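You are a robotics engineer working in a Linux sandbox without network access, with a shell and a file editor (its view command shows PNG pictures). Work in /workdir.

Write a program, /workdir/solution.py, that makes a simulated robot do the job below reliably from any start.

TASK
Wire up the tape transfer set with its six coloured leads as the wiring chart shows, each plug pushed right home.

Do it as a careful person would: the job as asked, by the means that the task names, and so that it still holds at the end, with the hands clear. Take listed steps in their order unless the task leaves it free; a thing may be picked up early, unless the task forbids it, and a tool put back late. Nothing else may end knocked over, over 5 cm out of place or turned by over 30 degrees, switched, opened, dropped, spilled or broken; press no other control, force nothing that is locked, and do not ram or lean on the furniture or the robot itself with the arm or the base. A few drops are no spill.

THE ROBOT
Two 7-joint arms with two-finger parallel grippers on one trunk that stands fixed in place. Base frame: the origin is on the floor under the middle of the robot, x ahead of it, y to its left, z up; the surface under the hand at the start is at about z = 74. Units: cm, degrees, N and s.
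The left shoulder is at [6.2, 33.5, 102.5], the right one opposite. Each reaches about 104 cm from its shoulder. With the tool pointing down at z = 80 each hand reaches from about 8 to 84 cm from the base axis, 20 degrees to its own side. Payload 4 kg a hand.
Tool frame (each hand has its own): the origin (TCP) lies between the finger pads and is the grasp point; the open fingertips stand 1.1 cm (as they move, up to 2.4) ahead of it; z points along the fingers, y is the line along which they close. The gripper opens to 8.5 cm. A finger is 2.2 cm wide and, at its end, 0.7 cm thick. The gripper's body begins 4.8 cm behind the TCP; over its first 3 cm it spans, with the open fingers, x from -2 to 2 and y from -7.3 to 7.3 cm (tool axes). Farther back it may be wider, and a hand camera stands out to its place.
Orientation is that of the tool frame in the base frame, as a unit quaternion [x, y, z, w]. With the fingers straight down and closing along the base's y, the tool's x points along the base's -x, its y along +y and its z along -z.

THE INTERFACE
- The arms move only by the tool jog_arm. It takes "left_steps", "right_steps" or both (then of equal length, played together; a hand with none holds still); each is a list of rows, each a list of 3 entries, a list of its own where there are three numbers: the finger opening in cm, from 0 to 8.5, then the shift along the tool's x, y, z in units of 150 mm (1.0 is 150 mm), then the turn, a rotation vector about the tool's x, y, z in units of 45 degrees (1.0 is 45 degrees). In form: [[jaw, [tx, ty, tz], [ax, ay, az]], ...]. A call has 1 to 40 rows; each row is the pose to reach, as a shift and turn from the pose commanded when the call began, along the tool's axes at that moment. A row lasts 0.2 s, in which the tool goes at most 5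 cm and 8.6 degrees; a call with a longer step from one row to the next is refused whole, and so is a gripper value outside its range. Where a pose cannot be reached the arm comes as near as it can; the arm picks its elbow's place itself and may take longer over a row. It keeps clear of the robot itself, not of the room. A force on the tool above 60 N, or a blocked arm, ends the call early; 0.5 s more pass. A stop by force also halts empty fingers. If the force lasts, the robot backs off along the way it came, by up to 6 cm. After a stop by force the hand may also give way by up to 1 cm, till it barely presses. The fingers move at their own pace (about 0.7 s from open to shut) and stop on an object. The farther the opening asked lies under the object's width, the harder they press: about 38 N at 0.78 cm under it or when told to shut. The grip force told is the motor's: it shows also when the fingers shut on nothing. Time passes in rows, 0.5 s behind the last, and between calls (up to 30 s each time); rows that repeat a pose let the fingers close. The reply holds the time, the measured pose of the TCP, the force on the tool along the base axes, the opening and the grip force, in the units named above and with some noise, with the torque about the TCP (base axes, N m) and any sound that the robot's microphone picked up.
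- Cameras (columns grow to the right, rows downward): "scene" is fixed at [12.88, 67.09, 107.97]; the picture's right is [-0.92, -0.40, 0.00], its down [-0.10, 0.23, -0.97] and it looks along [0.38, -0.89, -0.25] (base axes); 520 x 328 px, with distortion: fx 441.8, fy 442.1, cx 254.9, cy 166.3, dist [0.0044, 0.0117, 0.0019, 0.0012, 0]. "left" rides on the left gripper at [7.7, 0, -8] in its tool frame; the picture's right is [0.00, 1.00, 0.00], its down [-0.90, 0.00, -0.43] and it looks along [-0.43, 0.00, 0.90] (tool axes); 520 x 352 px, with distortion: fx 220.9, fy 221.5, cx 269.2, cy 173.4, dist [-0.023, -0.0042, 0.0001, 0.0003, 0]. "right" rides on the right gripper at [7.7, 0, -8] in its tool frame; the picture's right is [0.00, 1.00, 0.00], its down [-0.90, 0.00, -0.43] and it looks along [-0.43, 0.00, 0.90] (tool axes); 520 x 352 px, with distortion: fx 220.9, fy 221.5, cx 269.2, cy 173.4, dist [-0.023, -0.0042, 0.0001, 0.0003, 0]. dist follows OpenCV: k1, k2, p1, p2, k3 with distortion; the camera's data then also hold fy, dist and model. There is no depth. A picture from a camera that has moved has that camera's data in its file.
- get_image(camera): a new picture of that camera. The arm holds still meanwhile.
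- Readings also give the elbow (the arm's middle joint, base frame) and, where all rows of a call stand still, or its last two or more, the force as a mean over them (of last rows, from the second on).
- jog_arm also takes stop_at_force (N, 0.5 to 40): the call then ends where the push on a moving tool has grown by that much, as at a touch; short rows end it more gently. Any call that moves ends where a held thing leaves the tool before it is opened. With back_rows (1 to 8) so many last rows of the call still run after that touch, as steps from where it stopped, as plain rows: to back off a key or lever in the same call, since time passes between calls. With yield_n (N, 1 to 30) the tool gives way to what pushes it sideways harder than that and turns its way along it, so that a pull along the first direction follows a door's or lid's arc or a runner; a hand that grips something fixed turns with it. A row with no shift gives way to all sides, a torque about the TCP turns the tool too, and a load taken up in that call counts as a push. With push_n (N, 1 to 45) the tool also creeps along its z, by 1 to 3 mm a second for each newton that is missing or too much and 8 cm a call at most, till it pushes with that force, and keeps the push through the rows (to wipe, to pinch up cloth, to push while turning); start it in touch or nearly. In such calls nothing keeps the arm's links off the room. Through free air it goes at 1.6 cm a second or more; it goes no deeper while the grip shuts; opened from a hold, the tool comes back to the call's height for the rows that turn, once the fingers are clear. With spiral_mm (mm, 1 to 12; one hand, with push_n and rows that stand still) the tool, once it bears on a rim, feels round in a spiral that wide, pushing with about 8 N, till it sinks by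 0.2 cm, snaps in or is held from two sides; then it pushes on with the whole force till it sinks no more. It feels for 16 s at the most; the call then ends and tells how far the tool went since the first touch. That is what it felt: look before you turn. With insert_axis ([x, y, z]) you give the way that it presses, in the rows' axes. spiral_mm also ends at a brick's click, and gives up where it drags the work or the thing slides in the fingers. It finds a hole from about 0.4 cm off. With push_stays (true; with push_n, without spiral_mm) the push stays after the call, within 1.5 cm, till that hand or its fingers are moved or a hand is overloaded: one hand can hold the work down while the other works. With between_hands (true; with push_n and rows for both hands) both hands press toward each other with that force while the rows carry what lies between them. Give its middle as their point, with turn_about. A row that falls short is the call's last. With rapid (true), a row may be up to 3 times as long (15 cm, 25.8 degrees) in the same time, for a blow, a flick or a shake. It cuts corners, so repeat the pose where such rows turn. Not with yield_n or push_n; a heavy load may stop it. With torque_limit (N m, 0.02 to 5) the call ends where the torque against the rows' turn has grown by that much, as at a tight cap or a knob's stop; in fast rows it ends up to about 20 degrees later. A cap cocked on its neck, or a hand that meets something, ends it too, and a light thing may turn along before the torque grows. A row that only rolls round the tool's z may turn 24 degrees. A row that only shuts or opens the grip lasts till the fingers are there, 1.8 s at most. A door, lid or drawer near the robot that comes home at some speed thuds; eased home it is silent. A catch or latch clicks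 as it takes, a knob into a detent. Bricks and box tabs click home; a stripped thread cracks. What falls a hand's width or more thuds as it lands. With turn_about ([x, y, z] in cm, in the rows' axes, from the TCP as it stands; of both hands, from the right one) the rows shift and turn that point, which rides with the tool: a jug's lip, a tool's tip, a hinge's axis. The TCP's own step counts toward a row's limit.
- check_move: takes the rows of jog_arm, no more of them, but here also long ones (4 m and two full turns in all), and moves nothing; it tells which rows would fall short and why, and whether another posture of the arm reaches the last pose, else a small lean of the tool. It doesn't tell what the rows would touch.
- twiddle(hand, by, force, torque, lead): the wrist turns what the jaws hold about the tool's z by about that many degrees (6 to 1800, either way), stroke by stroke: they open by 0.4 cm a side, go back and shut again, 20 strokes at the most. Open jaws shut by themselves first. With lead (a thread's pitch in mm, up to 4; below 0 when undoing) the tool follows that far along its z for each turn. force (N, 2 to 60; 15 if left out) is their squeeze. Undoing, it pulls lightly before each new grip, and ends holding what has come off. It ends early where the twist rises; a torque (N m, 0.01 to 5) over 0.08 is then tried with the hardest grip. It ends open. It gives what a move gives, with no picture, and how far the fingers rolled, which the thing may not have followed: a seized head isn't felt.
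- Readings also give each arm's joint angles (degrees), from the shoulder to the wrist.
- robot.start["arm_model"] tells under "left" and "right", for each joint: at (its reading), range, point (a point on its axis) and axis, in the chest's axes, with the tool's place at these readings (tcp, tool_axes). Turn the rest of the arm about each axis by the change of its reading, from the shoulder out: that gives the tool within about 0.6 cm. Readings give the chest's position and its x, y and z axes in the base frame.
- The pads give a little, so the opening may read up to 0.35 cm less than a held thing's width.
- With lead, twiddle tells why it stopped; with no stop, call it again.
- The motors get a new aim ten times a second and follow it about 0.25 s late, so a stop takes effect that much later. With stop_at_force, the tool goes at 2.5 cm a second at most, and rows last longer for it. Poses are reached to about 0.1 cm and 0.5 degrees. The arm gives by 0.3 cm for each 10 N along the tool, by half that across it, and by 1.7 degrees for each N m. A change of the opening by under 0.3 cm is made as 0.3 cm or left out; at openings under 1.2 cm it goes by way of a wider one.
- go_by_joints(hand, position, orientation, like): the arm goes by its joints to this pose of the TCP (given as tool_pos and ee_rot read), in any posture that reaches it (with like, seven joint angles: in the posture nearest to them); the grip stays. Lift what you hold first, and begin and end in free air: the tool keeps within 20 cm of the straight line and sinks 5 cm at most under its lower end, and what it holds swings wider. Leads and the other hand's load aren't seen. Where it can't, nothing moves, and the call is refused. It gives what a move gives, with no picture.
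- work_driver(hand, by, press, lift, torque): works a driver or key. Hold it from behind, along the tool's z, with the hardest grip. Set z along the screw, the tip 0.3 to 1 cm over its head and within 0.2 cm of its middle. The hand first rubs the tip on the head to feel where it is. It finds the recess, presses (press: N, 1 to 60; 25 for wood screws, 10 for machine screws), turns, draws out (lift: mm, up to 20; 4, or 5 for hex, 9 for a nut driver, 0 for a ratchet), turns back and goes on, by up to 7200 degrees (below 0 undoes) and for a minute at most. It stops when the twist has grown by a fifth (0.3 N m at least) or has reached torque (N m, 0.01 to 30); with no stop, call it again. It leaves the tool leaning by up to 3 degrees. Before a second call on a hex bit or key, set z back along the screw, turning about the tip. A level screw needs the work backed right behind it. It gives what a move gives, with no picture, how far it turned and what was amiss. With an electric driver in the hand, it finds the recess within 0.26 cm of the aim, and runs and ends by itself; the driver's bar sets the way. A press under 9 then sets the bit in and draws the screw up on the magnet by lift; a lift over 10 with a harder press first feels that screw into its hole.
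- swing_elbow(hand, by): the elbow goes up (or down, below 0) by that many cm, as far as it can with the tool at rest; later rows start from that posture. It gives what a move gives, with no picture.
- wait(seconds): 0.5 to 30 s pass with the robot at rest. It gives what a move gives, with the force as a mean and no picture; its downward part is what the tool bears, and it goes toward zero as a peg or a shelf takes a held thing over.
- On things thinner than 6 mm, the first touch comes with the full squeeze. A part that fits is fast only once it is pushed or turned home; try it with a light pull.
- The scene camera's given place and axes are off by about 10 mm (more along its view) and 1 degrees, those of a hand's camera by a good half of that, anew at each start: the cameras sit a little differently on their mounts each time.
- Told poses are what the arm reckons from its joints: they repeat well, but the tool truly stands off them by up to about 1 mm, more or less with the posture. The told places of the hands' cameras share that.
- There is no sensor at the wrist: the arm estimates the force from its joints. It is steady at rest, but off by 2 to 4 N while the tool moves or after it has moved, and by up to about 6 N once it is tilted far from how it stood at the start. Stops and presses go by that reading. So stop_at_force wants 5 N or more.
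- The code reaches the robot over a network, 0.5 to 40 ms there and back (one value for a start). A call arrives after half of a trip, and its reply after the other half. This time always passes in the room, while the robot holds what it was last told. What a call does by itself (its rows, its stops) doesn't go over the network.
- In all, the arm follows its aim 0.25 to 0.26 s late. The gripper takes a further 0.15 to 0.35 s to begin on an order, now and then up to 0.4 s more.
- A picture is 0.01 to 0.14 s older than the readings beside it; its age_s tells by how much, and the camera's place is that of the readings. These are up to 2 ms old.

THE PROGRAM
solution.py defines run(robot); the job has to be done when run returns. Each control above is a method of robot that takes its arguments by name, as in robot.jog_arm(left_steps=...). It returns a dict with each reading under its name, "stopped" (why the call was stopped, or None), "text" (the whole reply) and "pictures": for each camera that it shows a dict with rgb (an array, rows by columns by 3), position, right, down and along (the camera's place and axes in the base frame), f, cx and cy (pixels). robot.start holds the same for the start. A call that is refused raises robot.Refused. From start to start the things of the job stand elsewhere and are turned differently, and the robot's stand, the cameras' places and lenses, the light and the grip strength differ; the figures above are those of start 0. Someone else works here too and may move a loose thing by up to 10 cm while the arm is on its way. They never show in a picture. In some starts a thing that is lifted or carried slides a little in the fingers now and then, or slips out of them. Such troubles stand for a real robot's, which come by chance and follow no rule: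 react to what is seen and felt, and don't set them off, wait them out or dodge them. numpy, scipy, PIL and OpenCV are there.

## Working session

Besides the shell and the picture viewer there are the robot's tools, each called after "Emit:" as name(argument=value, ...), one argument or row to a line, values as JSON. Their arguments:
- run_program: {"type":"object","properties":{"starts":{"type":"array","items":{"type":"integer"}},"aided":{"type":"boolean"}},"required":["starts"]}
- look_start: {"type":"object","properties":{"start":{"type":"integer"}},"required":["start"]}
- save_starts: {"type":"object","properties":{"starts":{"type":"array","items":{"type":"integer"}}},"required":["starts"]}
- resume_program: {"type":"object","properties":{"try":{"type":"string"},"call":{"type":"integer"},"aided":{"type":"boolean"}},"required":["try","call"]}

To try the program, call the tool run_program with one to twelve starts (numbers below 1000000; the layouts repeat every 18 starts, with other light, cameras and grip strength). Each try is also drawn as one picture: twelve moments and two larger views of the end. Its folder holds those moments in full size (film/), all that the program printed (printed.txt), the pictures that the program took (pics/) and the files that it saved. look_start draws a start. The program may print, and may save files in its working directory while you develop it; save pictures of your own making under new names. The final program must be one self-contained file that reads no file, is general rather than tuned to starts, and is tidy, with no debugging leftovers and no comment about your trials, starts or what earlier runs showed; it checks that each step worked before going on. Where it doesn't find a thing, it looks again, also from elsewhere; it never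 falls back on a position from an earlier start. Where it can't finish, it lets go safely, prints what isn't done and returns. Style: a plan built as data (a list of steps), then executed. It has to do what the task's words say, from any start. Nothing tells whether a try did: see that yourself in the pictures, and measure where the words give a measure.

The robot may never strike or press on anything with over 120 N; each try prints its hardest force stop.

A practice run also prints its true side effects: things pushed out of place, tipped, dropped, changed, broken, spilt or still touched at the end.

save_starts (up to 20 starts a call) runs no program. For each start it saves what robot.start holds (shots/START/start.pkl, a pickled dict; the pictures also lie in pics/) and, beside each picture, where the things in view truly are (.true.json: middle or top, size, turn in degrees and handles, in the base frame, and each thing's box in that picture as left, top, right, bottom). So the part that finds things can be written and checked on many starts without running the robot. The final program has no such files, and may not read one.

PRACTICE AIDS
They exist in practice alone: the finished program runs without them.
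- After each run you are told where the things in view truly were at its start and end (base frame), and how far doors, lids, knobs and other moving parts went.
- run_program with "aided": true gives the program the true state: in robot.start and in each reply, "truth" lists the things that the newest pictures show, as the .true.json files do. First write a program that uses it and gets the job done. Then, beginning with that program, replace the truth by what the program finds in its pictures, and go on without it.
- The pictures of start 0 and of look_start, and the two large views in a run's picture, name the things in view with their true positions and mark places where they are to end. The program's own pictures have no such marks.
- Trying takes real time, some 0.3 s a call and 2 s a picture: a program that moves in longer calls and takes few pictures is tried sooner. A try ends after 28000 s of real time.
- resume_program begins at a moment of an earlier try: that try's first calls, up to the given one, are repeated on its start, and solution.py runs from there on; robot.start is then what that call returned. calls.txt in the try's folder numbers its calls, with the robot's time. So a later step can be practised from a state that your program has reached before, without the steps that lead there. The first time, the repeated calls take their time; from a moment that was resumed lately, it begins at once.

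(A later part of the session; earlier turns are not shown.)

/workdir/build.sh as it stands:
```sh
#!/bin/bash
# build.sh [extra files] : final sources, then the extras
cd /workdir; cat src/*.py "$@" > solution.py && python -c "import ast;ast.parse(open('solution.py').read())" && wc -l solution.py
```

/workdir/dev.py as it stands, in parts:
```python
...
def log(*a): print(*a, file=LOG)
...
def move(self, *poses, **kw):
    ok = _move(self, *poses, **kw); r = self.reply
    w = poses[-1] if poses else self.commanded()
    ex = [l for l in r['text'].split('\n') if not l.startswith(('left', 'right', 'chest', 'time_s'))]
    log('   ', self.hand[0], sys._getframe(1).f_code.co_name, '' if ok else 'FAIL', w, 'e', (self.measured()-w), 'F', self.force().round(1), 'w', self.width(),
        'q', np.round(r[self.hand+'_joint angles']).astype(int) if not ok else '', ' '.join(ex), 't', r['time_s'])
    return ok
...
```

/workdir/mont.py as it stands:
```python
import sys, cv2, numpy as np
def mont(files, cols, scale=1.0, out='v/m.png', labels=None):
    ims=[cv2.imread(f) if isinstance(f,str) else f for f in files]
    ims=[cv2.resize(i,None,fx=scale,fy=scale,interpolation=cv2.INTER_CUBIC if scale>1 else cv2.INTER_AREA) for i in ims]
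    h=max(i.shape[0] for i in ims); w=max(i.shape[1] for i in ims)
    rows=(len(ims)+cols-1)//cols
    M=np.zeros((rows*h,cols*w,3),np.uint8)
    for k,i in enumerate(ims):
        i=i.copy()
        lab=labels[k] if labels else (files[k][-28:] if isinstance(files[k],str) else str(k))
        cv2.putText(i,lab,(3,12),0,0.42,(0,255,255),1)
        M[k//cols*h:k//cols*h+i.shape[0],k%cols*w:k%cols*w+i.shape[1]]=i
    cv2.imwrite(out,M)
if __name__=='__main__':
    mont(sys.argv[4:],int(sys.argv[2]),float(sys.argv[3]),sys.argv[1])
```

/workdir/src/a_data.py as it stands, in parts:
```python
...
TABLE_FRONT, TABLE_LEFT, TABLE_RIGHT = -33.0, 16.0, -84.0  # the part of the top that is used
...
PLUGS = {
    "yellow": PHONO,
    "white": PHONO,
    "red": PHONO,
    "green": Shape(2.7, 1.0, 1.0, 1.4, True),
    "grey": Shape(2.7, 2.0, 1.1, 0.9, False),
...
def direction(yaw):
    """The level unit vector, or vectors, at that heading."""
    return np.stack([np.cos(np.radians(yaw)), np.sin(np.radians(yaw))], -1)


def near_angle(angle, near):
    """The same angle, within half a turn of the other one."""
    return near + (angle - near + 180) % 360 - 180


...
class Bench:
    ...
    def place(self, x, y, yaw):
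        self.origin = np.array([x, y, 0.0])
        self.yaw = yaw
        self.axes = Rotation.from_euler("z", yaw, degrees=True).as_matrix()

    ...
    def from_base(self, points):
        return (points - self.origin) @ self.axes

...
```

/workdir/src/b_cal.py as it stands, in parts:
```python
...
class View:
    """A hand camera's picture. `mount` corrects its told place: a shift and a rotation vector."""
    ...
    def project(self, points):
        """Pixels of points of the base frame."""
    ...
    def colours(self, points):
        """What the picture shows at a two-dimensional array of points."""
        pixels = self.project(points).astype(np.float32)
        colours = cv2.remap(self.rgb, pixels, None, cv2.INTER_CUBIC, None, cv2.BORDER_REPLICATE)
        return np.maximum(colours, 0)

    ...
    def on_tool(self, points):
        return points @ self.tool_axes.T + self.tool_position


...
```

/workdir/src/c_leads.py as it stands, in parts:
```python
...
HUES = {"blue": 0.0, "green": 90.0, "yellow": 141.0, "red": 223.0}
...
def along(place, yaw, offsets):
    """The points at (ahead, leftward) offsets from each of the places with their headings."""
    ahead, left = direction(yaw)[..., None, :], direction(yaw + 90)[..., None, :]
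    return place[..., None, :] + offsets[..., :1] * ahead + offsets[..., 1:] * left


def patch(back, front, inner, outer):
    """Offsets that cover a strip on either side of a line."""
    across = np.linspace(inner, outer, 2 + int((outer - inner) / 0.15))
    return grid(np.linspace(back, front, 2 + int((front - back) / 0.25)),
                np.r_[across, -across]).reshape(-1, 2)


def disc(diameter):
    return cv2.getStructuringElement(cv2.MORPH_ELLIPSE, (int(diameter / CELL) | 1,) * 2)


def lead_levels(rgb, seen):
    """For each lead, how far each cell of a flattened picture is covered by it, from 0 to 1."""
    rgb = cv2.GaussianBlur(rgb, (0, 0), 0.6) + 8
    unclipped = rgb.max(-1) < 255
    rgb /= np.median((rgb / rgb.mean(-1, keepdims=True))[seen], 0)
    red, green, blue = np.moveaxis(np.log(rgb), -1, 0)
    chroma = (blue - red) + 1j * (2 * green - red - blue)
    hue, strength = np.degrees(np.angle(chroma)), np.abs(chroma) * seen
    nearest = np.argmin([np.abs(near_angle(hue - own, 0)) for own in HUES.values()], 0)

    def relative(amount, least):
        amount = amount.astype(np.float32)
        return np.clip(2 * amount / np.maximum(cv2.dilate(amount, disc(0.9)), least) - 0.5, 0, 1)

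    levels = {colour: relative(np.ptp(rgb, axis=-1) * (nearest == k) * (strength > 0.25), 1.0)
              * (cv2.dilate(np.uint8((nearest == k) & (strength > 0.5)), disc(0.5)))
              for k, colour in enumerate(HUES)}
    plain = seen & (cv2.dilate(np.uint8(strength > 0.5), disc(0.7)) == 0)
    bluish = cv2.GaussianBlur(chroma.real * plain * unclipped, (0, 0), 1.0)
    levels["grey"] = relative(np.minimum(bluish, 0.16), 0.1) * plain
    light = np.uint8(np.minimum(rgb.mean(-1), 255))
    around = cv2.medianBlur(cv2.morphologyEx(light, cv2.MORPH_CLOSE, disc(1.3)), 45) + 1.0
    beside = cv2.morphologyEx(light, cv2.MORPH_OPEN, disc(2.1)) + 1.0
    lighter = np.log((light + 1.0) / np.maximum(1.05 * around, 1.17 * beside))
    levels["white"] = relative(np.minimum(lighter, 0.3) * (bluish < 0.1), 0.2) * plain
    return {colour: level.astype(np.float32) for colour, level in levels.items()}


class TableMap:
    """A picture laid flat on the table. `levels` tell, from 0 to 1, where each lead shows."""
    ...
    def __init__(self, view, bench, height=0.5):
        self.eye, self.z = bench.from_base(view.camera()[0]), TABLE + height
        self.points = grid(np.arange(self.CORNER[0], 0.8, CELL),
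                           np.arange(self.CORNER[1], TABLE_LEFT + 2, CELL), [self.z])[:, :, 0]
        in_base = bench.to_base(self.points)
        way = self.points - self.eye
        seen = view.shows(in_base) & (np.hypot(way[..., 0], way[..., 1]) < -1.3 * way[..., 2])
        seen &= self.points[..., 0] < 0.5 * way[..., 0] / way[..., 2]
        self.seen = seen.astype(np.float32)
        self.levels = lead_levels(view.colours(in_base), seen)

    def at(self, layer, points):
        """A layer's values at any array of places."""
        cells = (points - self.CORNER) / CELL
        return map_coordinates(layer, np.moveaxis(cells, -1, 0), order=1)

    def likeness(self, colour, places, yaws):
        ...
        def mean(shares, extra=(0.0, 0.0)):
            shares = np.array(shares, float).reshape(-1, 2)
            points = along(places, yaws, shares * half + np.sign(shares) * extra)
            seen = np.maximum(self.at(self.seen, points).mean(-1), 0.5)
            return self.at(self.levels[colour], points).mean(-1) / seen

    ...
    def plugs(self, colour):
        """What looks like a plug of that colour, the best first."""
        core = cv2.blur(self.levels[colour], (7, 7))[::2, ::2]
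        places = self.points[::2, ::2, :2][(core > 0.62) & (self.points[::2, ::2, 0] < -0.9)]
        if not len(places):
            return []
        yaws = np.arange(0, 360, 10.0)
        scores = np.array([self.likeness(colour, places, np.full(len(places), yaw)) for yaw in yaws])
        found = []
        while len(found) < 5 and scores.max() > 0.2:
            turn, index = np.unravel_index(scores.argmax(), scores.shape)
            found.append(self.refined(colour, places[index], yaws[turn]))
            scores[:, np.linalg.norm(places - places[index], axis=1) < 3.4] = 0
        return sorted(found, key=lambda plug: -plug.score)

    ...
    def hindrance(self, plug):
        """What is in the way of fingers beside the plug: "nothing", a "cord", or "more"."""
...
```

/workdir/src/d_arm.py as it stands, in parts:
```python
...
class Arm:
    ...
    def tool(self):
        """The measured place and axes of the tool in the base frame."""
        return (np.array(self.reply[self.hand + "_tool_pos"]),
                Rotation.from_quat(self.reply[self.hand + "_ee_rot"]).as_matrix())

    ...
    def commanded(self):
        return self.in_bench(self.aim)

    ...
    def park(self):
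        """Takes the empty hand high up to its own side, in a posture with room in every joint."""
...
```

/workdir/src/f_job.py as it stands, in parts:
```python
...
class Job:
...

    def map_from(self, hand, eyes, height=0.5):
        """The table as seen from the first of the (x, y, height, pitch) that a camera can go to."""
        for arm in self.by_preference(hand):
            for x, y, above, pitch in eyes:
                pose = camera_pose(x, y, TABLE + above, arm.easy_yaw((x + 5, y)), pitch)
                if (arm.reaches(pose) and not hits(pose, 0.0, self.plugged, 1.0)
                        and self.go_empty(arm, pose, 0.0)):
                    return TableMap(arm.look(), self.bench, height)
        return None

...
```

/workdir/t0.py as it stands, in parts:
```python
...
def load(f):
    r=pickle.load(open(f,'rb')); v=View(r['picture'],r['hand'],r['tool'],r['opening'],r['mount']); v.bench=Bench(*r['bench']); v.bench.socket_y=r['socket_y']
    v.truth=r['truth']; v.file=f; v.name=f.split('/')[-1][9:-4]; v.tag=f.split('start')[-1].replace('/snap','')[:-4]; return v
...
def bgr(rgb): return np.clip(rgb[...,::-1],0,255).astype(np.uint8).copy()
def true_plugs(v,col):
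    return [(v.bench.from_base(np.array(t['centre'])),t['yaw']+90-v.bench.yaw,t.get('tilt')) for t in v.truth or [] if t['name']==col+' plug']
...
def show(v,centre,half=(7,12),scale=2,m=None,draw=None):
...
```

View /workdir/v/m.png

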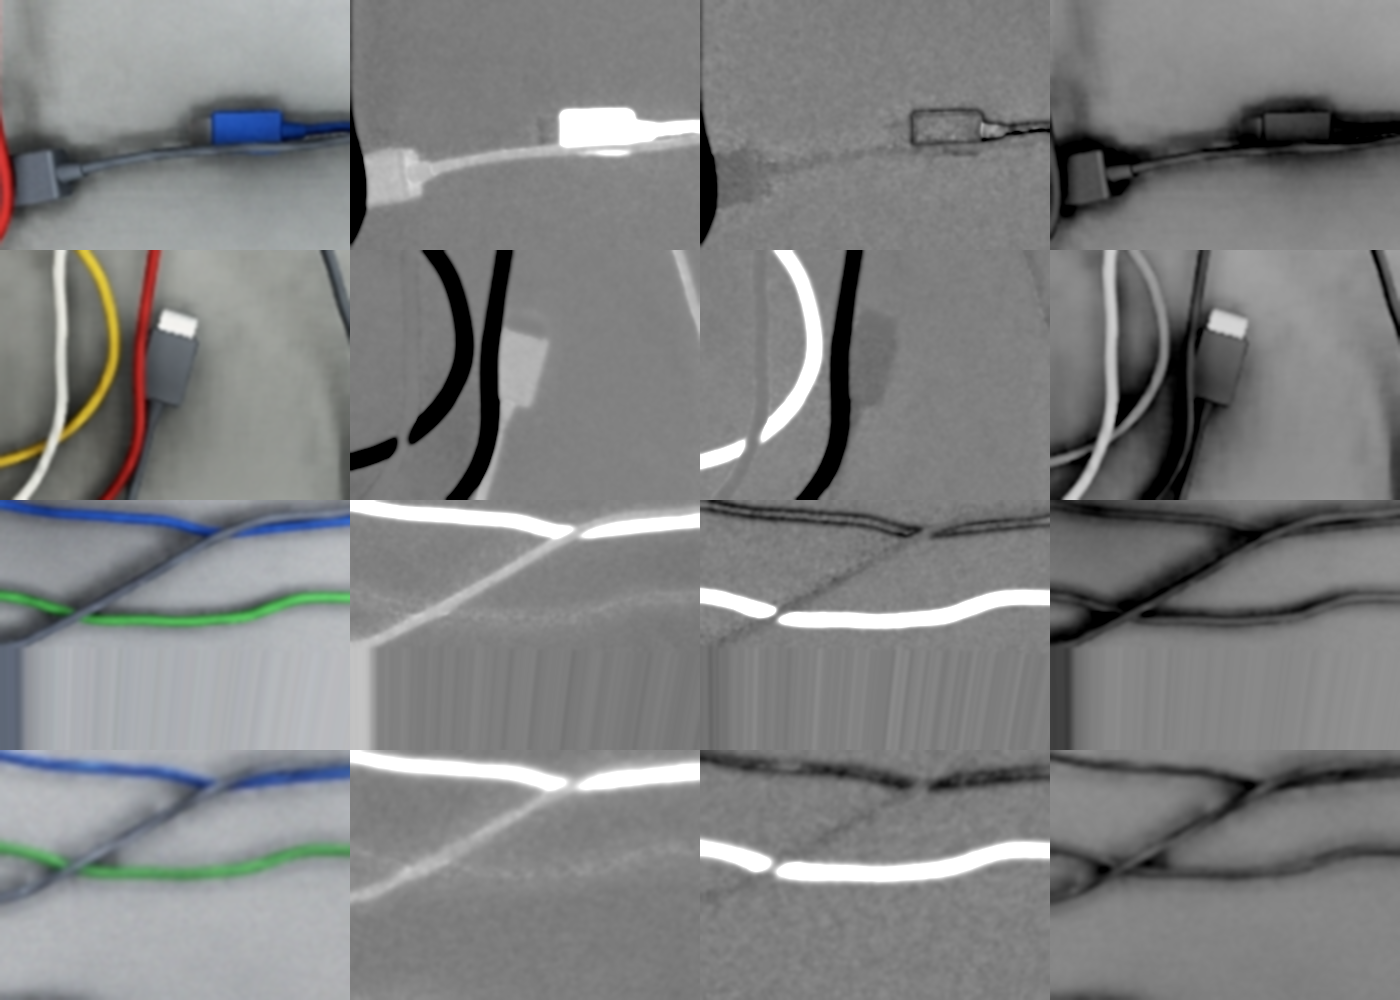

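```bash
cd /workdir && ls runs/013_start22/film | tr '\n' ' '; python -c "
import cv2,glob,numpy as np
fs=sorted(glob.glob('runs/013_start22/film/*'))
ims=[cv2.imread(f) for f in fs]; print([i.shape for i in ims][:3])
ims=[cv2.resize(i,(780,int(780*i.shape[0]/i.shape[1]))) for i in ims[7:11]]
cv2.imwrite('v/m.png',np.vstack([np.hstack(ims[:2]),np.hstack(ims[2:])]))"
```

```text
00_0s.png 01_50s.png 02_92s.png 03_149s.png 04_232s.png 05_362s.png 06_498s.png 07_683s.png 08_846s.png 09_1044s.png 10_1223s.png 11_1445s.png [(400, 640, 3), (400, 640, 3), (400, 640, 3)]
```

View /workdir/v/m.png

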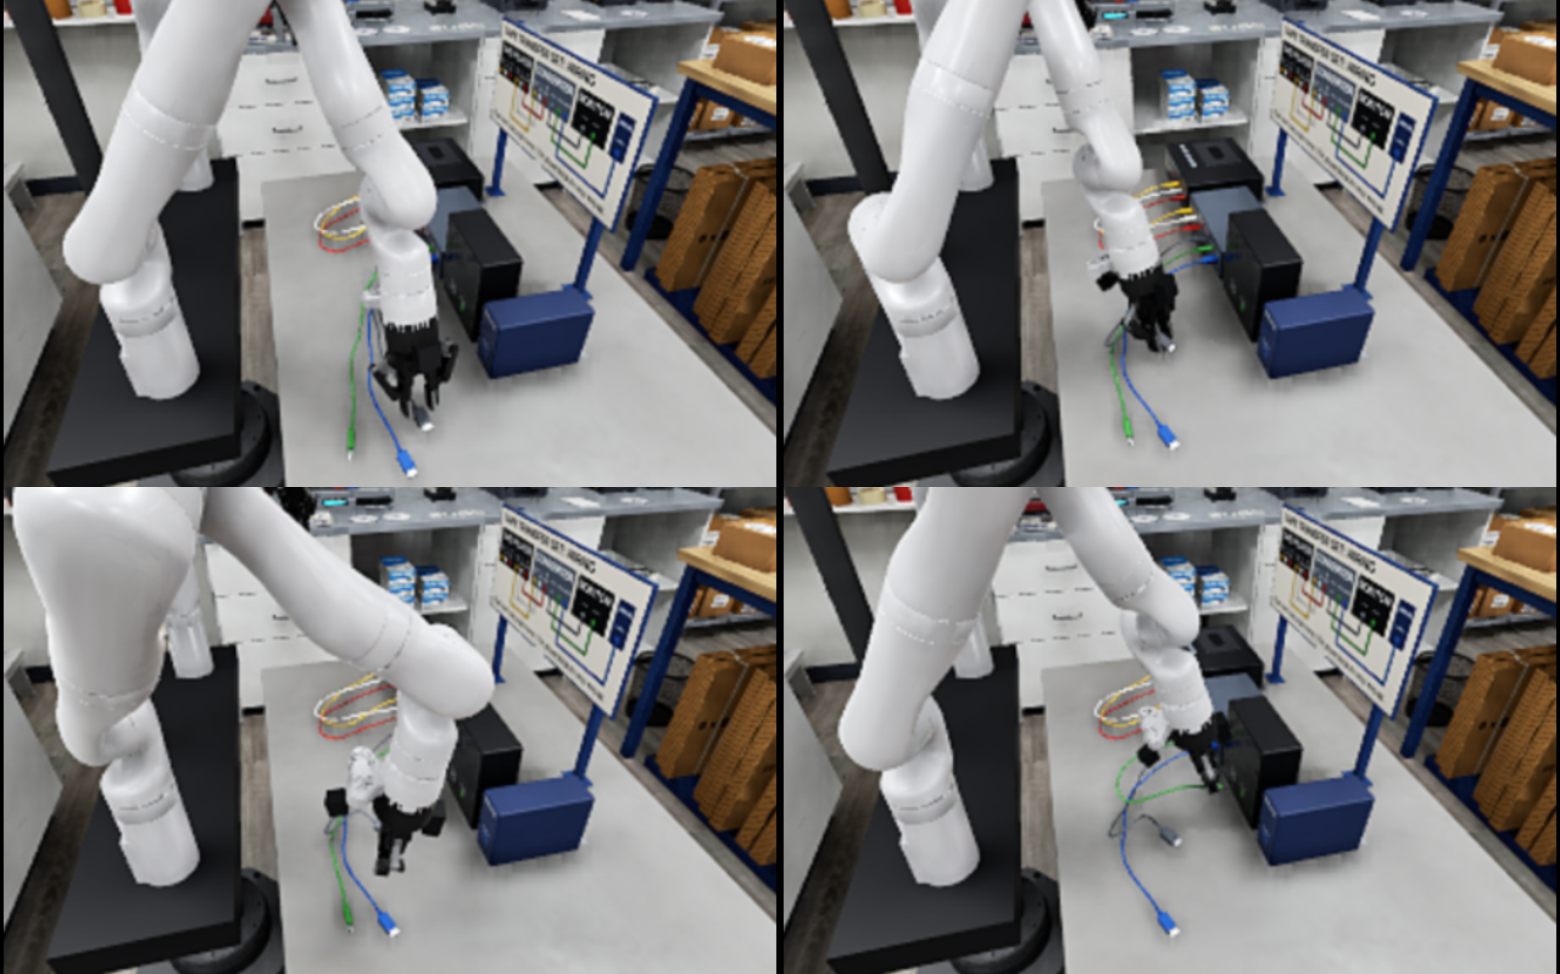

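```bash
cd /workdir && cat > x_hand.py <<'E'
def run(robot):
    job = Job(robot)
    for a in sorted(job.arms.values(), key=lambda arm: arm.side * arm.commanded()[1]): a.park()
    k=0
    for hand,pos,yaws in (('left',(33,24,86),(20,110,200)),('right',(36,0,86),(20,-70,-160))):
        arm=job.arms[hand]
        for yaw in yaws:
            arm.move(np.array([*pos[:2],100,yaw,0,0.]),np.array([*pos,yaw,0,0.]),opening=2.0)
            p=robot.get_image(camera='scene')['pictures']['scene']
            pickle.dump(dict(picture=p,tool=arm.tool(),hand=hand),open('hand%d.pkl'%k,'wb')); k+=1
        arm.park()
E
./build.sh dev.py x_hand.py
```

```text
1206 solution.py
```

Emit:
run_program(
  starts=[0],
  aided=true,
)

```text
start 0: the program ran to its end; ended at 66 s after 18 calls; force stops 0; side effects: none; picture: runs/014_start0/film.png
truly, at the start (base frame, cm): yellow lead middle [42.8, -9.7, 74.4]; yellow plug middle [39.1, 14.1, 74.6], turned 8.0 degrees; yellow plug middle [46.4, -33.6, 74.6], turned -171.0 degrees; white lead middle [21.2, -18.5, 74.3]; white plug middle [20.3, 5.6, 74.6], turned 2.0 degrees; white plug middle [21.9, -42.6, 74.6], turned -178.0 degrees; red lead middle [30.6, -13.1, 74.3]; red plug middle [26.9, 10.8, 74.6], turned 9.0 degrees; red plug middle [34.0, -37.0, 74.6], turned -171.0 degrees; grey lead middle [42.6, -19.6, 74.3]; grey plug middle [44.4, 4.5, 74.5], turned -4.0 degrees; grey plug middle [40.9, -43.6, 74.5], turned 176.0 degrees; green lead middle [31.0, -32.4, 74.2]; green plug middle [27.2, -8.4, 74.5], turned 15.0 degrees; green plug middle [33.4, -56.7, 74.5], turned -175.0 degrees; blue lead middle [36.8, -20.4, 74.2]
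truly, at the end (base frame, cm): yellow lead middle [42.8, -9.7, 74.4]; yellow plug middle [39.1, 14.1, 74.6], turned 8.0 degrees; yellow plug middle [46.4, -33.6, 74.6], turned -171.0 degrees; white lead middle [21.2, -18.5, 74.3]; white plug middle [20.3, 5.6, 74.6], turned 2.0 degrees; white plug middle [21.9, -42.6, 74.6], turned -178.0 degrees; red lead middle [30.6, -13.1, 74.3]; red plug middle [26.9, 10.8, 74.6], turned 9.0 degrees; red plug middle [34.0, -37.0, 74.6], turned -171.0 degrees; grey lead middle [42.6, -19.6, 74.3]; grey plug middle [44.4, 4.5, 74.5], turned -4.0 degrees; grey plug middle [40.9, -43.6, 74.5], turned 176.0 degrees; green lead middle [31.0, -32.4, 74.2]; green plug middle [27.2, -8.4, 74.5], turned 15.0 degrees; green plug middle [33.4, -56.7, 74.5], turned -175.0 degrees; blue lead middle [36.8, -20.4, 74.2]
```

```bash
cd /workdir && cat > /tmp/a.py <<'E'
exec(open('t0.py').read())
ims=[]
for k in range(6):
    r=pickle.load(open('runs/014_start0/hand%d.pkl'%k,'rb')); v=View(r['picture'],'scene',r['tool'],2.0,np.zeros(6))
    s=3.5 if k<3 else 5.5
    im=cv2.resize(bgr(255*(v.rgb/255)**.6),None,fx=s,fy=s,interpolation=cv2.INTER_CUBIC)
    px=lambda p:tuple(int(x) for x in (v.project(v.on_tool(np.array(p,float)))+.5)*s)
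    ax=1 if k%3==1 else 0
    for a in range(-10,11,2):
        for z in (2.4,0,-2,-4,-6,-8,-10,-12,-14,-16):
            p=[0,0,z]; p[ax]=a
            cv2.circle(im,px(p),2,(0,255,0) if a>0 else (0,0,255) if a<0 else (0,255,255),-1)
    c=px([0,0,-7]); im=cv2.copyMakeBorder(im,300,300,300,300,0)
    ims.append(im[c[1]+20:c[1]+560,c[0]+40:c[0]+560])
cv2.imwrite('v/m.png',np.vstack([np.hstack(ims[:3]),np.hstack(ims[3:])]))
E
python /tmp/a.py
```

```text
(no output)
```

View /workdir/v/m.png

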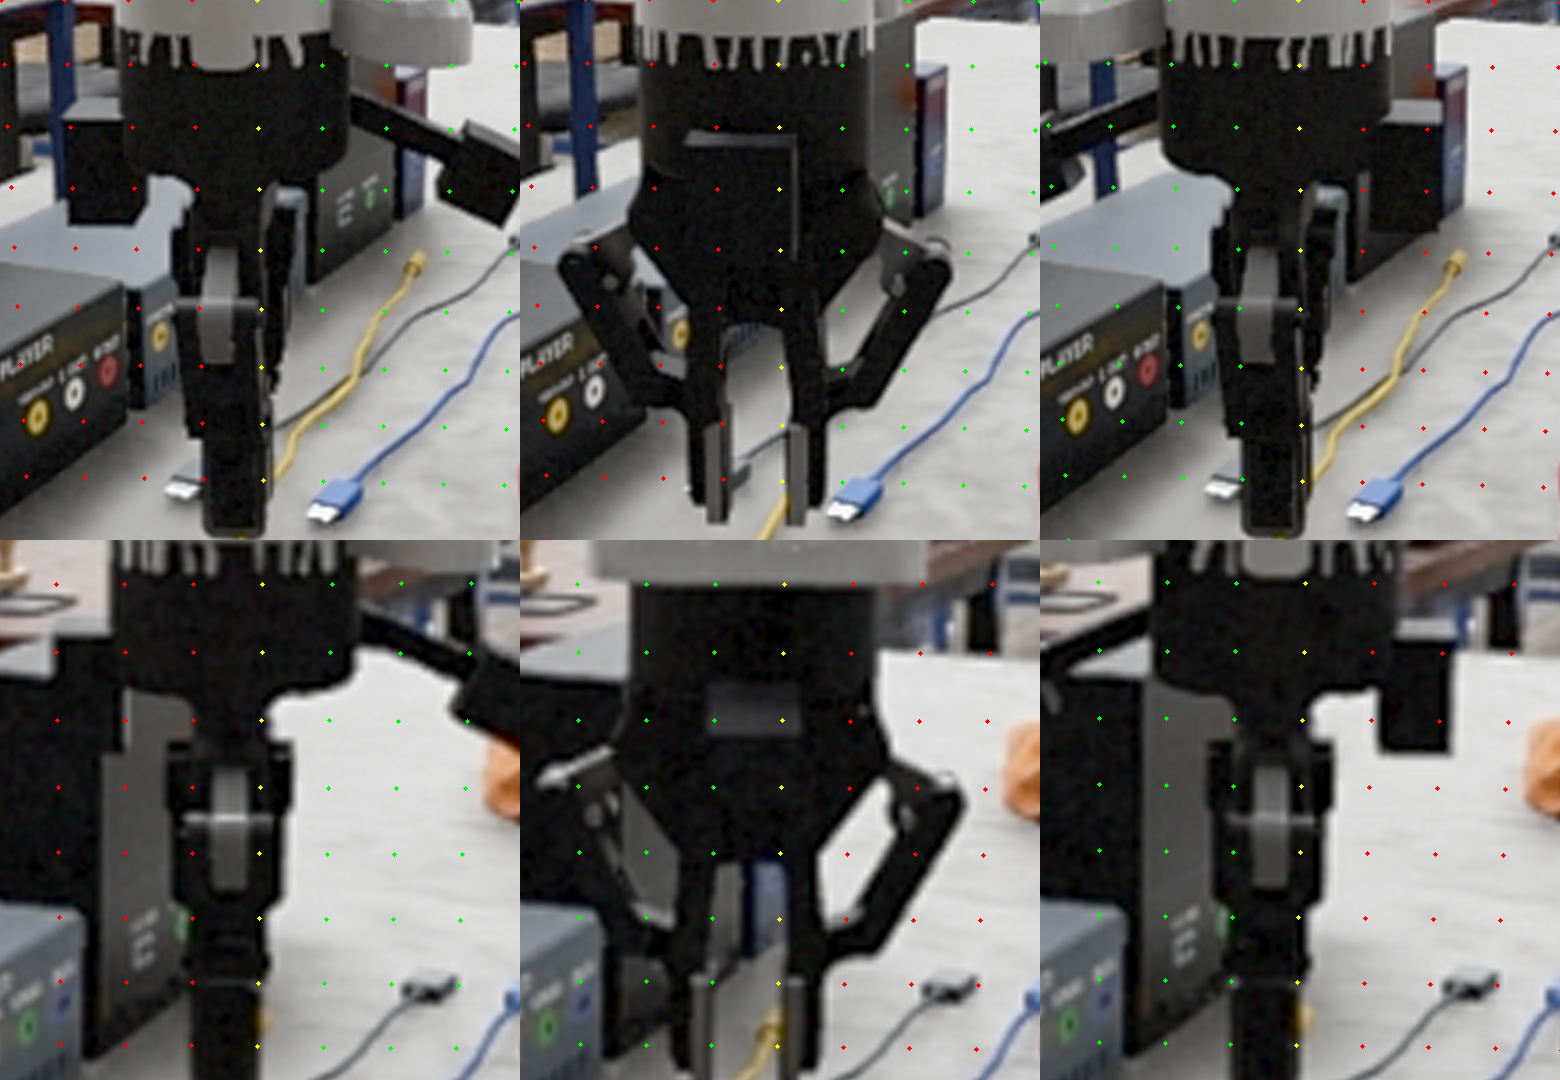

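```bash
cd /workdir && cat tfind.py | cut -c1-220; ls runs/012_start19 | grep snap | sed 's/snap_//; s/.pkl//' | tr '\n' ' '; python - <<'E'
import cv2,numpy as np
ims=[cv2.resize(cv2.imread(f'shots/{s}/pics/000_left.png'),(260,176)) for s in range(0,36,2)]
cv2.imwrite('v/m.png',np.vstack([np.hstack(ims[i:i+6]) for i in (0,6,12)]))
E
```

```text
from t0 import *
from multiprocessing import Pool
def one(f):
    v=load(f); t=time.time(); m=TableMap(v,v.bench); out=[]
    for col in PLUGS:
        if v.name!='out' and not v.name.endswith(col): continue
        if col=='blue': 
            out+=[(v.name.split('_')[0],col,'?',p.score,0,0,0,v.tag,p.place) for p in m.plugs(col)]; continue
        F=m.plugs(col); T=true_plugs(v,col); used=set()
        for c,yaw,_ in T:
            near=[k for k,p in enumerate(F) if np.linalg.norm(p.place-c[:2])<1.5]; used|=set(near)
            if m.at(m.seen,along(c[:2],yaw,patch(-3,2.5,0,1.3))).min()<.5: continue
            if near:
                p=F[near[0]]; e=p.place-c[:2]; out.append((v.name.split('_')[0],col,'hit',p.score,e@direction(yaw),e@direction(yaw+90),near_angle(p.yaw-yaw,0),v.tag,c[:2]))
            else: out.append((v.name.split('_')[0],col,'miss',0,0,0,0,v.tag,c[:2]))
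        out+=[(v.name.split('_')[0],col,'false',p.score,0,0,0,v.tag,p.place) for k,p in enumerate(F) if k not in used and -33<p.place[0]]
    return out
if __name__=='__main__':
    cv2.setNumThreads(1)
    fs=[f for pat in sys.argv[1:] for f in sorted(glob.glob(pat)) if 'start24' not in f and f.split('/')[-1][9:12] in('out','clo','pre')]
    t=time.time(); R=sum(Pool(2).map(one,fs),[]); print(len(fs),time.time()-t)
    print(np.histogram([r[3] for r in R if r[2]=='?'],np.arange(.2,1.01,.1))[0])
    for kind in('out','close','pre'):
      for col in PLUGS:
        H=np.array([r[3:7] for r in R if r[:3]==(kind,col,'hit')]); Fa=sorted([r[3] for r in R if r[:3]==(kind,col,'false')])[::-1]
        if len(H): print(kind,col,len(H),'score',np.percentile(H[:,0],[0,10,50]),'mean',H[:,1:].mean(0),'sd',H[:,1:].std(0),'max',abs(H[:,1:]).max(0),'false',np.array(Fa[:3]))
    for r in sorted(R,key=lambda r:(r[2]=='false',r[3]*(1-2*(r[2]=='false')))):
        if r[2]=='miss' or r[2]=='hit' and (r[3]<.55 or abs(r[6])>10) or r[2]=='false' and r[3]>.45: print(r[1:3],np.array(r[3:7]),r[7],r[8])

000_find_bench 001_find_bench 002_calibrate 003_calibrate 004_calibrate 005_calibrate 006_calibrate 007_calibrate 008_calibrate 009_calibrate 010_calibrate 011_calibrate 012_calibrate 013_calibrate 014_out 015_out 016_close_yellow 017_pre_yellow 018_close_white 019_pre_white 020_close_red 021_close_green 022_close_grey 023_pre_grey 024_out 025_out 026_close_yellow 027_close_white 028_pre_white 029_close_red 030_close_green 031_close_grey 
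```

View /workdir/v/m.png

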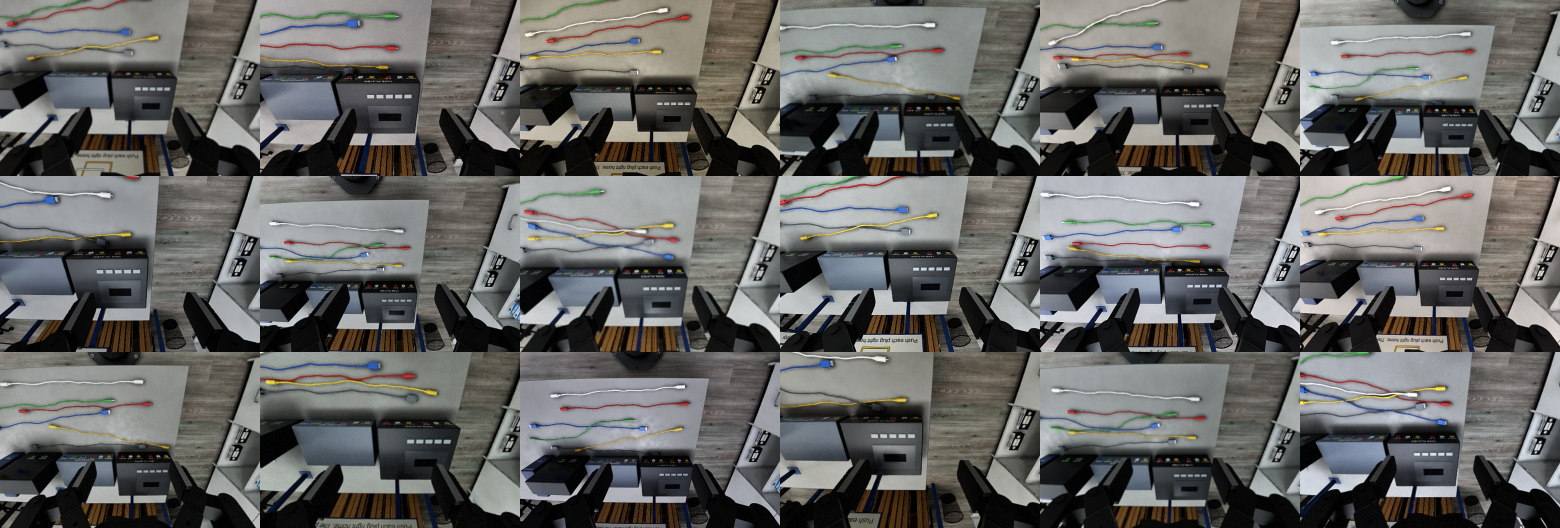

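```bash
cd /workdir && cp -r src /tmp/src_old && cat > tfind.py <<'E'
from t0 import *
from multiprocessing import Pool
def one(f):
    v=load(f); m=TableMap(v,v.bench); out=[]
    if v.name in('map_from','aim_at'): kind='pre' if v.name=='aim_at' else 'out' if m.eye[2]>96 else 'close'
    else: kind=v.name.split('_')[0]
    for col in PLUGS:
        if v.name not in('out','map_from','aim_at') and not v.name.endswith(col): continue
        if col=='blue': 
            out+=[(kind,col,'?',p.score,0,0,0,v.tag,p.place) for p in m.plugs(col)]; continue
        T=true_plugs(v,col)
        if v.name=='aim_at':
            tp=v.bench.from_base(v.tool_position); T=[t for t in T if np.linalg.norm(t[0][:2]-tp[:2])<1.6]
            if not T: continue
        F=m.plugs(col); used=set()
        for c,yaw,_ in T:
            if c[2]>75.3:
                sh=m.eye+(c-m.eye)*(m.eye[2]-m.z)/(m.eye[2]-c[2]); used|={k for k,p in enumerate(F) if np.linalg.norm(p.place-sh[:2])<3}; continue
            near=[k for k,p in enumerate(F) if np.linalg.norm(p.place-c[:2])<1.5]; used|=set(near)
            if m.at(m.seen,along(c[:2],yaw,patch(-3,2.5,0,1.3))).min()<.5: continue
            if near:
                p=F[near[0]]; e=p.place-c[:2]; out.append((kind,col,'hit',p.score,e@direction(yaw),e@direction(yaw+90),near_angle(p.yaw-yaw,0),v.tag,c[:2],f,m.hindrance(p)))
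            else: out.append((kind,col,'miss',0,0,0,0,v.tag,c[:2],f))
        if v.name!='aim_at': out+=[(kind,col,'false',p.score,0,0,0,v.tag,p.place,f) for k,p in enumerate(F) if k not in used and -33<p.place[0]]
    return out
if __name__=='__main__':
    cv2.setNumThreads(1)
    fs=[f for pat in sys.argv[1:] for f in sorted(glob.glob(pat)) if '012_start24' not in f and f.split('/')[-1][9:12] in('out','clo','pre','map','aim') and not('013' in f and int(f.split('/')[-1][5:8])%2)]
    t=time.time(); R=sum(Pool(2).map(one,fs),[]); print(len(fs),time.time()-t); pickle.dump(R,open('/tmp/R.pkl','wb'))
    print(np.histogram([r[3] for r in R if r[2]=='?'],np.arange(.2,1.01,.1))[0])
    for kind in('out','close','pre'):
      for col in PLUGS:
        H=np.array([r[3:7] for r in R if r[:3]==(kind,col,'hit')]); Fa=sorted([r[3] for r in R if r[:3]==(kind,col,'false')])[::-1]
        if len(H): print(kind,col,len(H),'miss',sum(r[:3]==(kind,col,'miss') for r in R),'sc',np.percentile(H[:,0],[0,3,10,50]),'mean',H[:,1:].mean(0),'sd',H[:,1:].std(0),'false',np.array(Fa[:3]),sum(x>.4 for x in Fa))
E
python tfind.py 'runs/012*/snap*' 'runs/013*/snap*' | cut -c1-170
```

```text
471 134.0990662574768
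[ 7  1 12  5 31 42 49 92]
out yellow 120 miss 0 sc [0.64 0.69 0.76 0.92] mean [-0.02 -0.01 -2.67] sd [ 0.13  0.08 32.66] false [0.69 0.69 0.65] 9
out white 62 miss 0 sc [0.48 0.56 0.59 0.92] mean [ 0.05 -0.01  0.07] sd [0.11 0.1  1.2 ] false [0.45 0.35 0.34] 1
out red 100 miss 0 sc [0.61 0.7  0.75 0.9 ] mean [0.   0.01 0.29] sd [0.11 0.08 1.33] false [0.42 0.4  0.38] 1
out green 121 miss 0 sc [0.6  0.8  0.88 0.95] mean [-0.25 -0.01 -0.1 ] sd [0.18 0.07 0.93] false [0.6  0.54 0.51] 21
out grey 150 miss 6 sc [0.22 0.35 0.44 0.66] mean [ 0.04 -0.05  3.07] sd [ 0.28  0.17 24.53] false [0.48 0.44 0.29] 2
close yellow 52 miss 0 sc [0.63 0.81 0.87 0.99] mean [0.03 0.   7.43] sd [ 0.14  0.08 49.24] false [0.43 0.31] 1
close white 38 miss 0 sc [0.53 0.64 0.67 0.88] mean [-0.01  0.    0.29] sd [0.1  0.13 1.47] false [0.48 0.39 0.36] 1
close red 53 miss 0 sc [0.52 0.76 0.81 0.98] mean [0.03 0.02 0.31] sd [0.11 0.08 0.97] false [] 0
close green 57 miss 0 sc [0.78 0.92 0.94 0.98] mean [-0.19 -0.   -0.22] sd [0.1  0.08 1.01] false [0.39 0.39 0.37] 0
close grey 62 miss 2 sc [0.41 0.58 0.64 0.84] mean [ 0.04  0.01 -0.59] sd [0.13 0.11 2.85] false [0.28 0.25] 0
pre yellow 12 miss 0 sc [0.94 0.95 0.96 0.99] mean [ 0.06 -0.03 -0.89] sd [0.15 0.12 0.59] false [] 0
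pre white 25 miss 0 sc [0.55 0.57 0.59 0.87] mean [ 0.15 -0.03  0.42] sd [0.12 0.13 1.6 ] false [] 0
pre red 4 miss 0 sc [0.9  0.9  0.91 0.94] mean [0.13 0.04 0.29] sd [0.12 0.07 0.99] false [] 0
pre green 27 miss 0 sc [0.82 0.82 0.83 0.94] mean [-0.12 -0.02 -0.13] sd [0.12 0.05 0.87] false [] 0
pre grey 29 miss 0 sc [0.61 0.62 0.62 0.84] mean [ 0.13 -0.01 -0.17] sd [0.11 0.08 1.27] false [] 0
```

```bash
cd /workdir && python - <<'E'
s=open('src/c_leads.py').read()
old=s[s.index("    plain = seen & (cv2.dilate"):s.index("    return {colour: level.astype")]
new='''    plain = seen & ~widened(strength > 0.45, 0.3) & ~widened(levels["blue"] > 0.5, 0.5)
    light = np.uint8(np.minimum(rgb.mean(-1), 255))
    around = cv2.medianBlur(cv2.morphologyEx(light, cv2.MORPH_CLOSE, disc(1.3)), 45) + 1.0
    beside = cv2.morphologyEx(light, cv2.MORPH_OPEN, disc(2.1)) + 1.0
    weight = np.float32(plain & unclipped)
    bluish = (cv2.GaussianBlur(chroma.real * weight, (0, 0), 1.0)
              / np.maximum(cv2.GaussianBlur(weight, (0, 0), 1.0), 0.3))
    levels["grey"] = relative(np.minimum(bluish, 0.16), 0.1) * plain
    lighter = np.log((light + 1.0) / np.maximum(1.05 * around, 1.17 * beside))
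    levels["white"] = relative(np.minimum(lighter, 0.3) * (bluish < 0.1), 0.2) * plain
'''
s=s.replace(old,new)
s=s.replace('''def lead_levels(''','''def widened(mask, diameter):
    return cv2.dilate(np.uint8(mask), disc(diameter)) > 0


def lead_levels(''')
s=s.replace('''* (cv2.dilate(np.uint8((nearest == k) & (strength > 0.5)), disc(0.5)))''','''* widened((nearest == k) & (strength > 0.5), 0.5)''')
s=s.replace('''        self.levels = lead_levels(view.colours(in_base), seen)
''','''        self.levels = lead_levels(view.colours(in_base), seen)
        self.open_to = {colour: self.seen * (1 - 0.8 * np.float32(widened(self.others(colour) > 0.6, 0.3)))
                        for colour in PLUGS}

    def others(self, colour):
        return np.max([level for other, level in self.levels.items() if other != colour], 0)
''')
s=s.replace("np.maximum(self.at(self.seen, points).mean(-1), 0.5)","np.maximum(self.at(self.open_to[colour], points).mean(-1), 0.5)")
s=s.replace("return self.at(self.levels[colour], points).mean(-1) / seen","return np.minimum(self.at(self.levels[colour], points).mean(-1) / seen, 1)")
s=s.replace("& (self.points[::2, ::2, 0] < -0.9)]","& (self.points[::2, ::2, 0] < -0.9) & (self.points[::2, ::2, 0] > TABLE_FRONT)]")
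open('src/c_leads.py','w').write(s)
E
python tfind.py 'runs/012*/snap*' 'runs/013*/snap*' | cut -c1-170
cat > tshow.py <<'E'
from t0 import *
R=pickle.load(open('/tmp/R.pkl','rb'))
sel=[r for r in R if len(r)>9 and eval(sys.argv[1])]
print(len(sel))
if len(sel)>20: sel=[sel[i] for i in np.linspace(0,len(sel)-1,20).astype(int)]
ims=[]
for r in sel:
    v=load(r[9]); 
    def draw(im,px,m):
        for p in m.plugs(r[1]): cv2.arrowedLine(im,px(p.place),px(p.place+1.4*direction(p.yaw)),(255,0,255),1)
    im=show(v,r[8],(4.5,4.8),2,draw=draw)
    cv2.putText(im,'%s %s %s %.2f %s'%(r[7][:6],r[1],r[2],r[3],r[10] if len(r)>10 else ''),(3,12),0,.45,(0,0,0),3);cv2.putText(im,'%s %s %s %.2f %s'%(r[7][:6],r[1],r[2],r[3],r[10] if len(r)>10 else ''),(3,12),0,.45,(0,255,255),1)
    ims.append(im)
while len(ims)%4: ims.append(ims[0]*0)
cv2.imwrite('v/m.png',np.vstack([np.hstack(ims[i:i+4]) for i in range(0,len(ims),4)]))
E
python tshow.py "r[2]=='miss' or r[2]=='hit' and (r[3]<.45 or abs(r[6])>12) or r[2]=='false' and r[3]>.56"
```

```text
471 135.8239905834198
[31  7  9  8 22 57 49 90]
out yellow 120 miss 0 sc [0.64 0.68 0.76 0.92] mean [-0.02 -0.01 -2.64] sd [ 0.13  0.08 32.67] false [0.69 0.69 0.66] 30
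out white 62 miss 0 sc [0.52 0.56 0.59 0.92] mean [ 0.05 -0.01  0.04] sd [0.11 0.1  1.19] false [0.45 0.35 0.35] 1
out red 100 miss 0 sc [0.68 0.7  0.75 0.91] mean [0.01 0.01 0.36] sd [0.11 0.08 1.41] false [0.59 0.58 0.56] 13
out green 121 miss 0 sc [0.66 0.8  0.88 0.95] mean [-0.25 -0.01 -0.09] sd [0.18 0.07 0.95] false [0.72 0.68 0.68] 98
out grey 153 miss 3 sc [0.33 0.46 0.5  0.7 ] mean [ 0.12 -0.03 -0.48] sd [0.25 0.12 4.11] false [0.56 0.49 0.42] 3
close yellow 52 miss 0 sc [0.63 0.81 0.87 0.99] mean [0.03 0.   7.44] sd [ 0.13  0.08 49.24] false [0.54 0.45 0.45] 6
close white 38 miss 0 sc [0.53 0.64 0.69 0.88] mean [-0.01  0.01  0.34] sd [0.1  0.13 1.44] false [0.48 0.39 0.35] 1
close red 53 miss 0 sc [0.59 0.76 0.85 0.99] mean [0.03 0.02 0.35] sd [0.11 0.08 1.07] false [0.51 0.49] 2
close green 57 miss 0 sc [0.78 0.92 0.94 0.98] mean [-0.19 -0.   -0.21] sd [0.1  0.08 1.01] false [0.63 0.41 0.39] 2
close grey 64 miss 0 sc [0.53 0.55 0.66 0.82] mean [0.19 0.01 0.01] sd [0.26 0.1  3.26] false [0.52 0.29 0.25] 1
pre yellow 12 miss 0 sc [0.94 0.95 0.96 0.99] mean [ 0.06 -0.03 -0.89] sd [0.15 0.12 0.59] false [] 0
pre white 25 miss 0 sc [0.55 0.57 0.6  0.87] mean [ 0.15 -0.03  0.49] sd [0.13 0.12 1.49] false [] 0
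pre red 4 miss 0 sc [0.9  0.9  0.91 0.94] mean [0.13 0.04 0.29] sd [0.12 0.07 0.99] false [] 0
pre green 27 miss 0 sc [0.82 0.82 0.83 0.94] mean [-0.12 -0.02 -0.13] sd [0.12 0.05 0.87] false [] 0
pre grey 29 miss 0 sc [0.61 0.62 0.62 0.89] mean [ 0.19 -0.01  0.  ] sd [0.2  0.08 1.15] false [] 0
43
```

View /workdir/v/m.png

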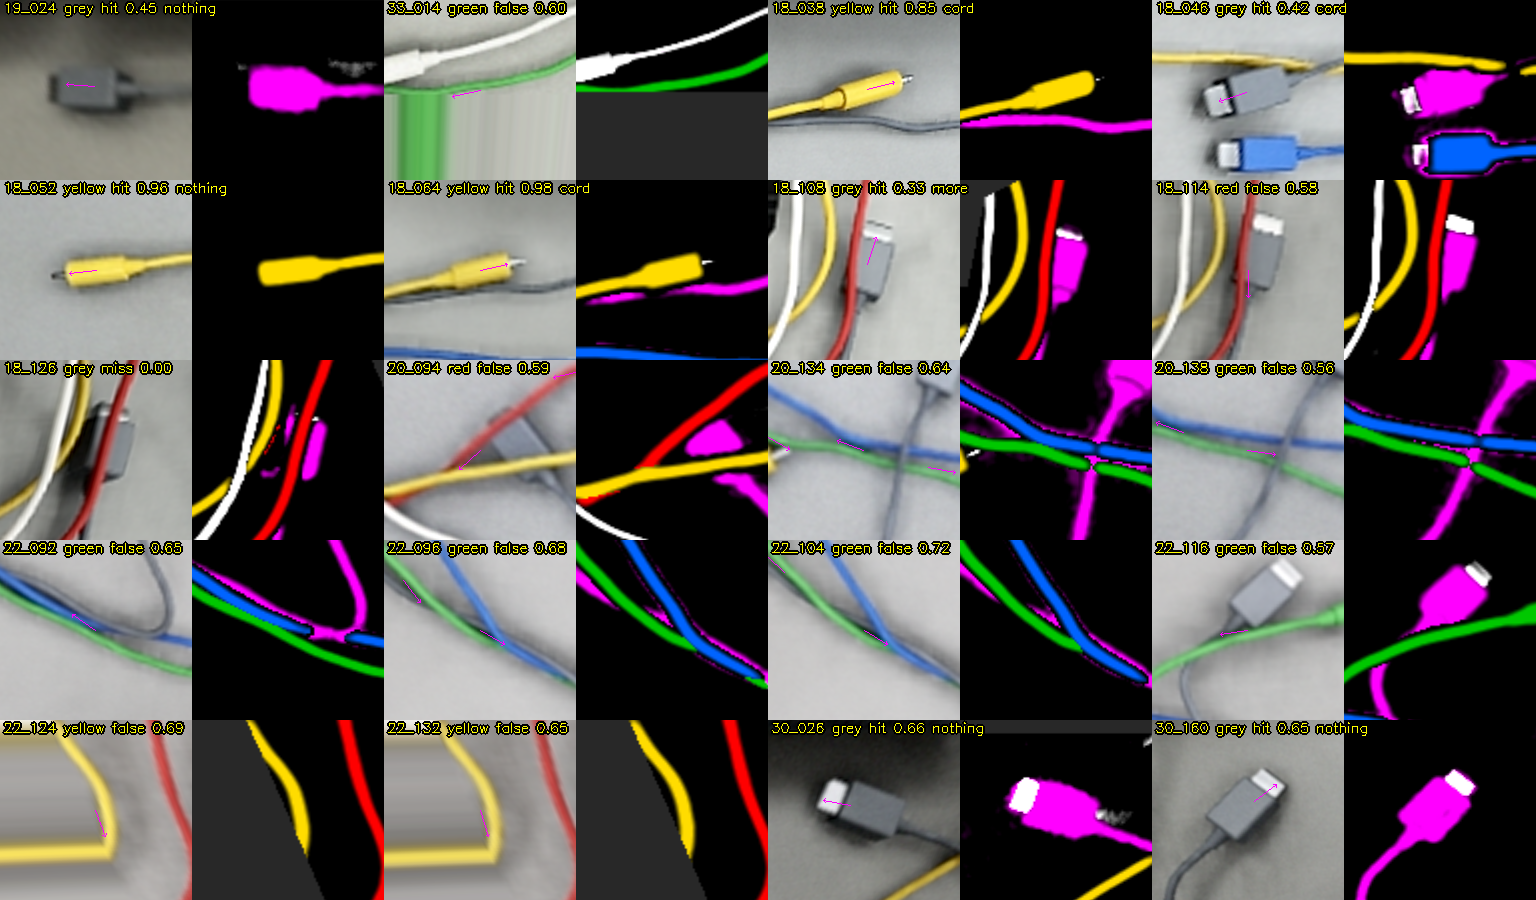

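```bash
cd /workdir && python - <<'E'
s=open('src/c_leads.py').read()
old=s[s.index("        self.open_to = {"):s.index("    def at(self")]
new='''        coloured = np.max([self.levels[colour] for colour in HUES], 0)
        self.uncovered = self.seen * (1 - 0.8 * np.float32(widened(coloured > 0.5, 0.3)))

'''
s=s.replace(old,new)
s=s.replace("np.maximum(self.at(self.open_to[colour], points).mean(-1), 0.5)",'np.maximum(self.at(self.uncovered if colour == "grey" else self.seen, points).mean(-1), 0.5)')
s=s.replace("return np.minimum(self.at(self.levels[colour], points).mean(-1) / seen, 1)","return self.at(self.levels[colour], points).mean(-1) / seen")
open('src/c_leads.py','w').write(s)
E
python tfind.py 'runs/012*/snap*' 'runs/013*/snap*' | cut -c1-170 | grep "grey\|white"; python tshow.py "r[2]=='hit' and r[0]=='close' and r[10]!='nothing'"
```

```text
out white 62 miss 0 sc [0.48 0.56 0.59 0.92] mean [ 0.05 -0.01  0.07] sd [0.11 0.1  1.2 ] false [0.45 0.35 0.34] 1
out grey 153 miss 3 sc [0.34 0.46 0.5  0.68] mean [ 0.06 -0.03 -0.47] sd [0.24 0.11 2.29] false [0.5  0.49 0.47] 3
close white 38 miss 0 sc [0.53 0.64 0.69 0.88] mean [-0.01  0.01  0.34] sd [0.1  0.13 1.44] false [0.48 0.39 0.36] 1
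close grey 64 miss 0 sc [0.54 0.55 0.66 0.85] mean [ 0.05  0.01 -0.3 ] sd [0.12 0.1  2.4 ] false [0.52 0.29 0.25] 1
pre white 25 miss 0 sc [0.55 0.57 0.6  0.87] mean [ 0.16 -0.03  0.46] sd [0.12 0.12 1.52] false [] 0
pre grey 29 miss 0 sc [0.61 0.62 0.62 0.89] mean [ 0.13 -0.01 -0.15] sd [0.1  0.08 1.14] false [] 0
82
```

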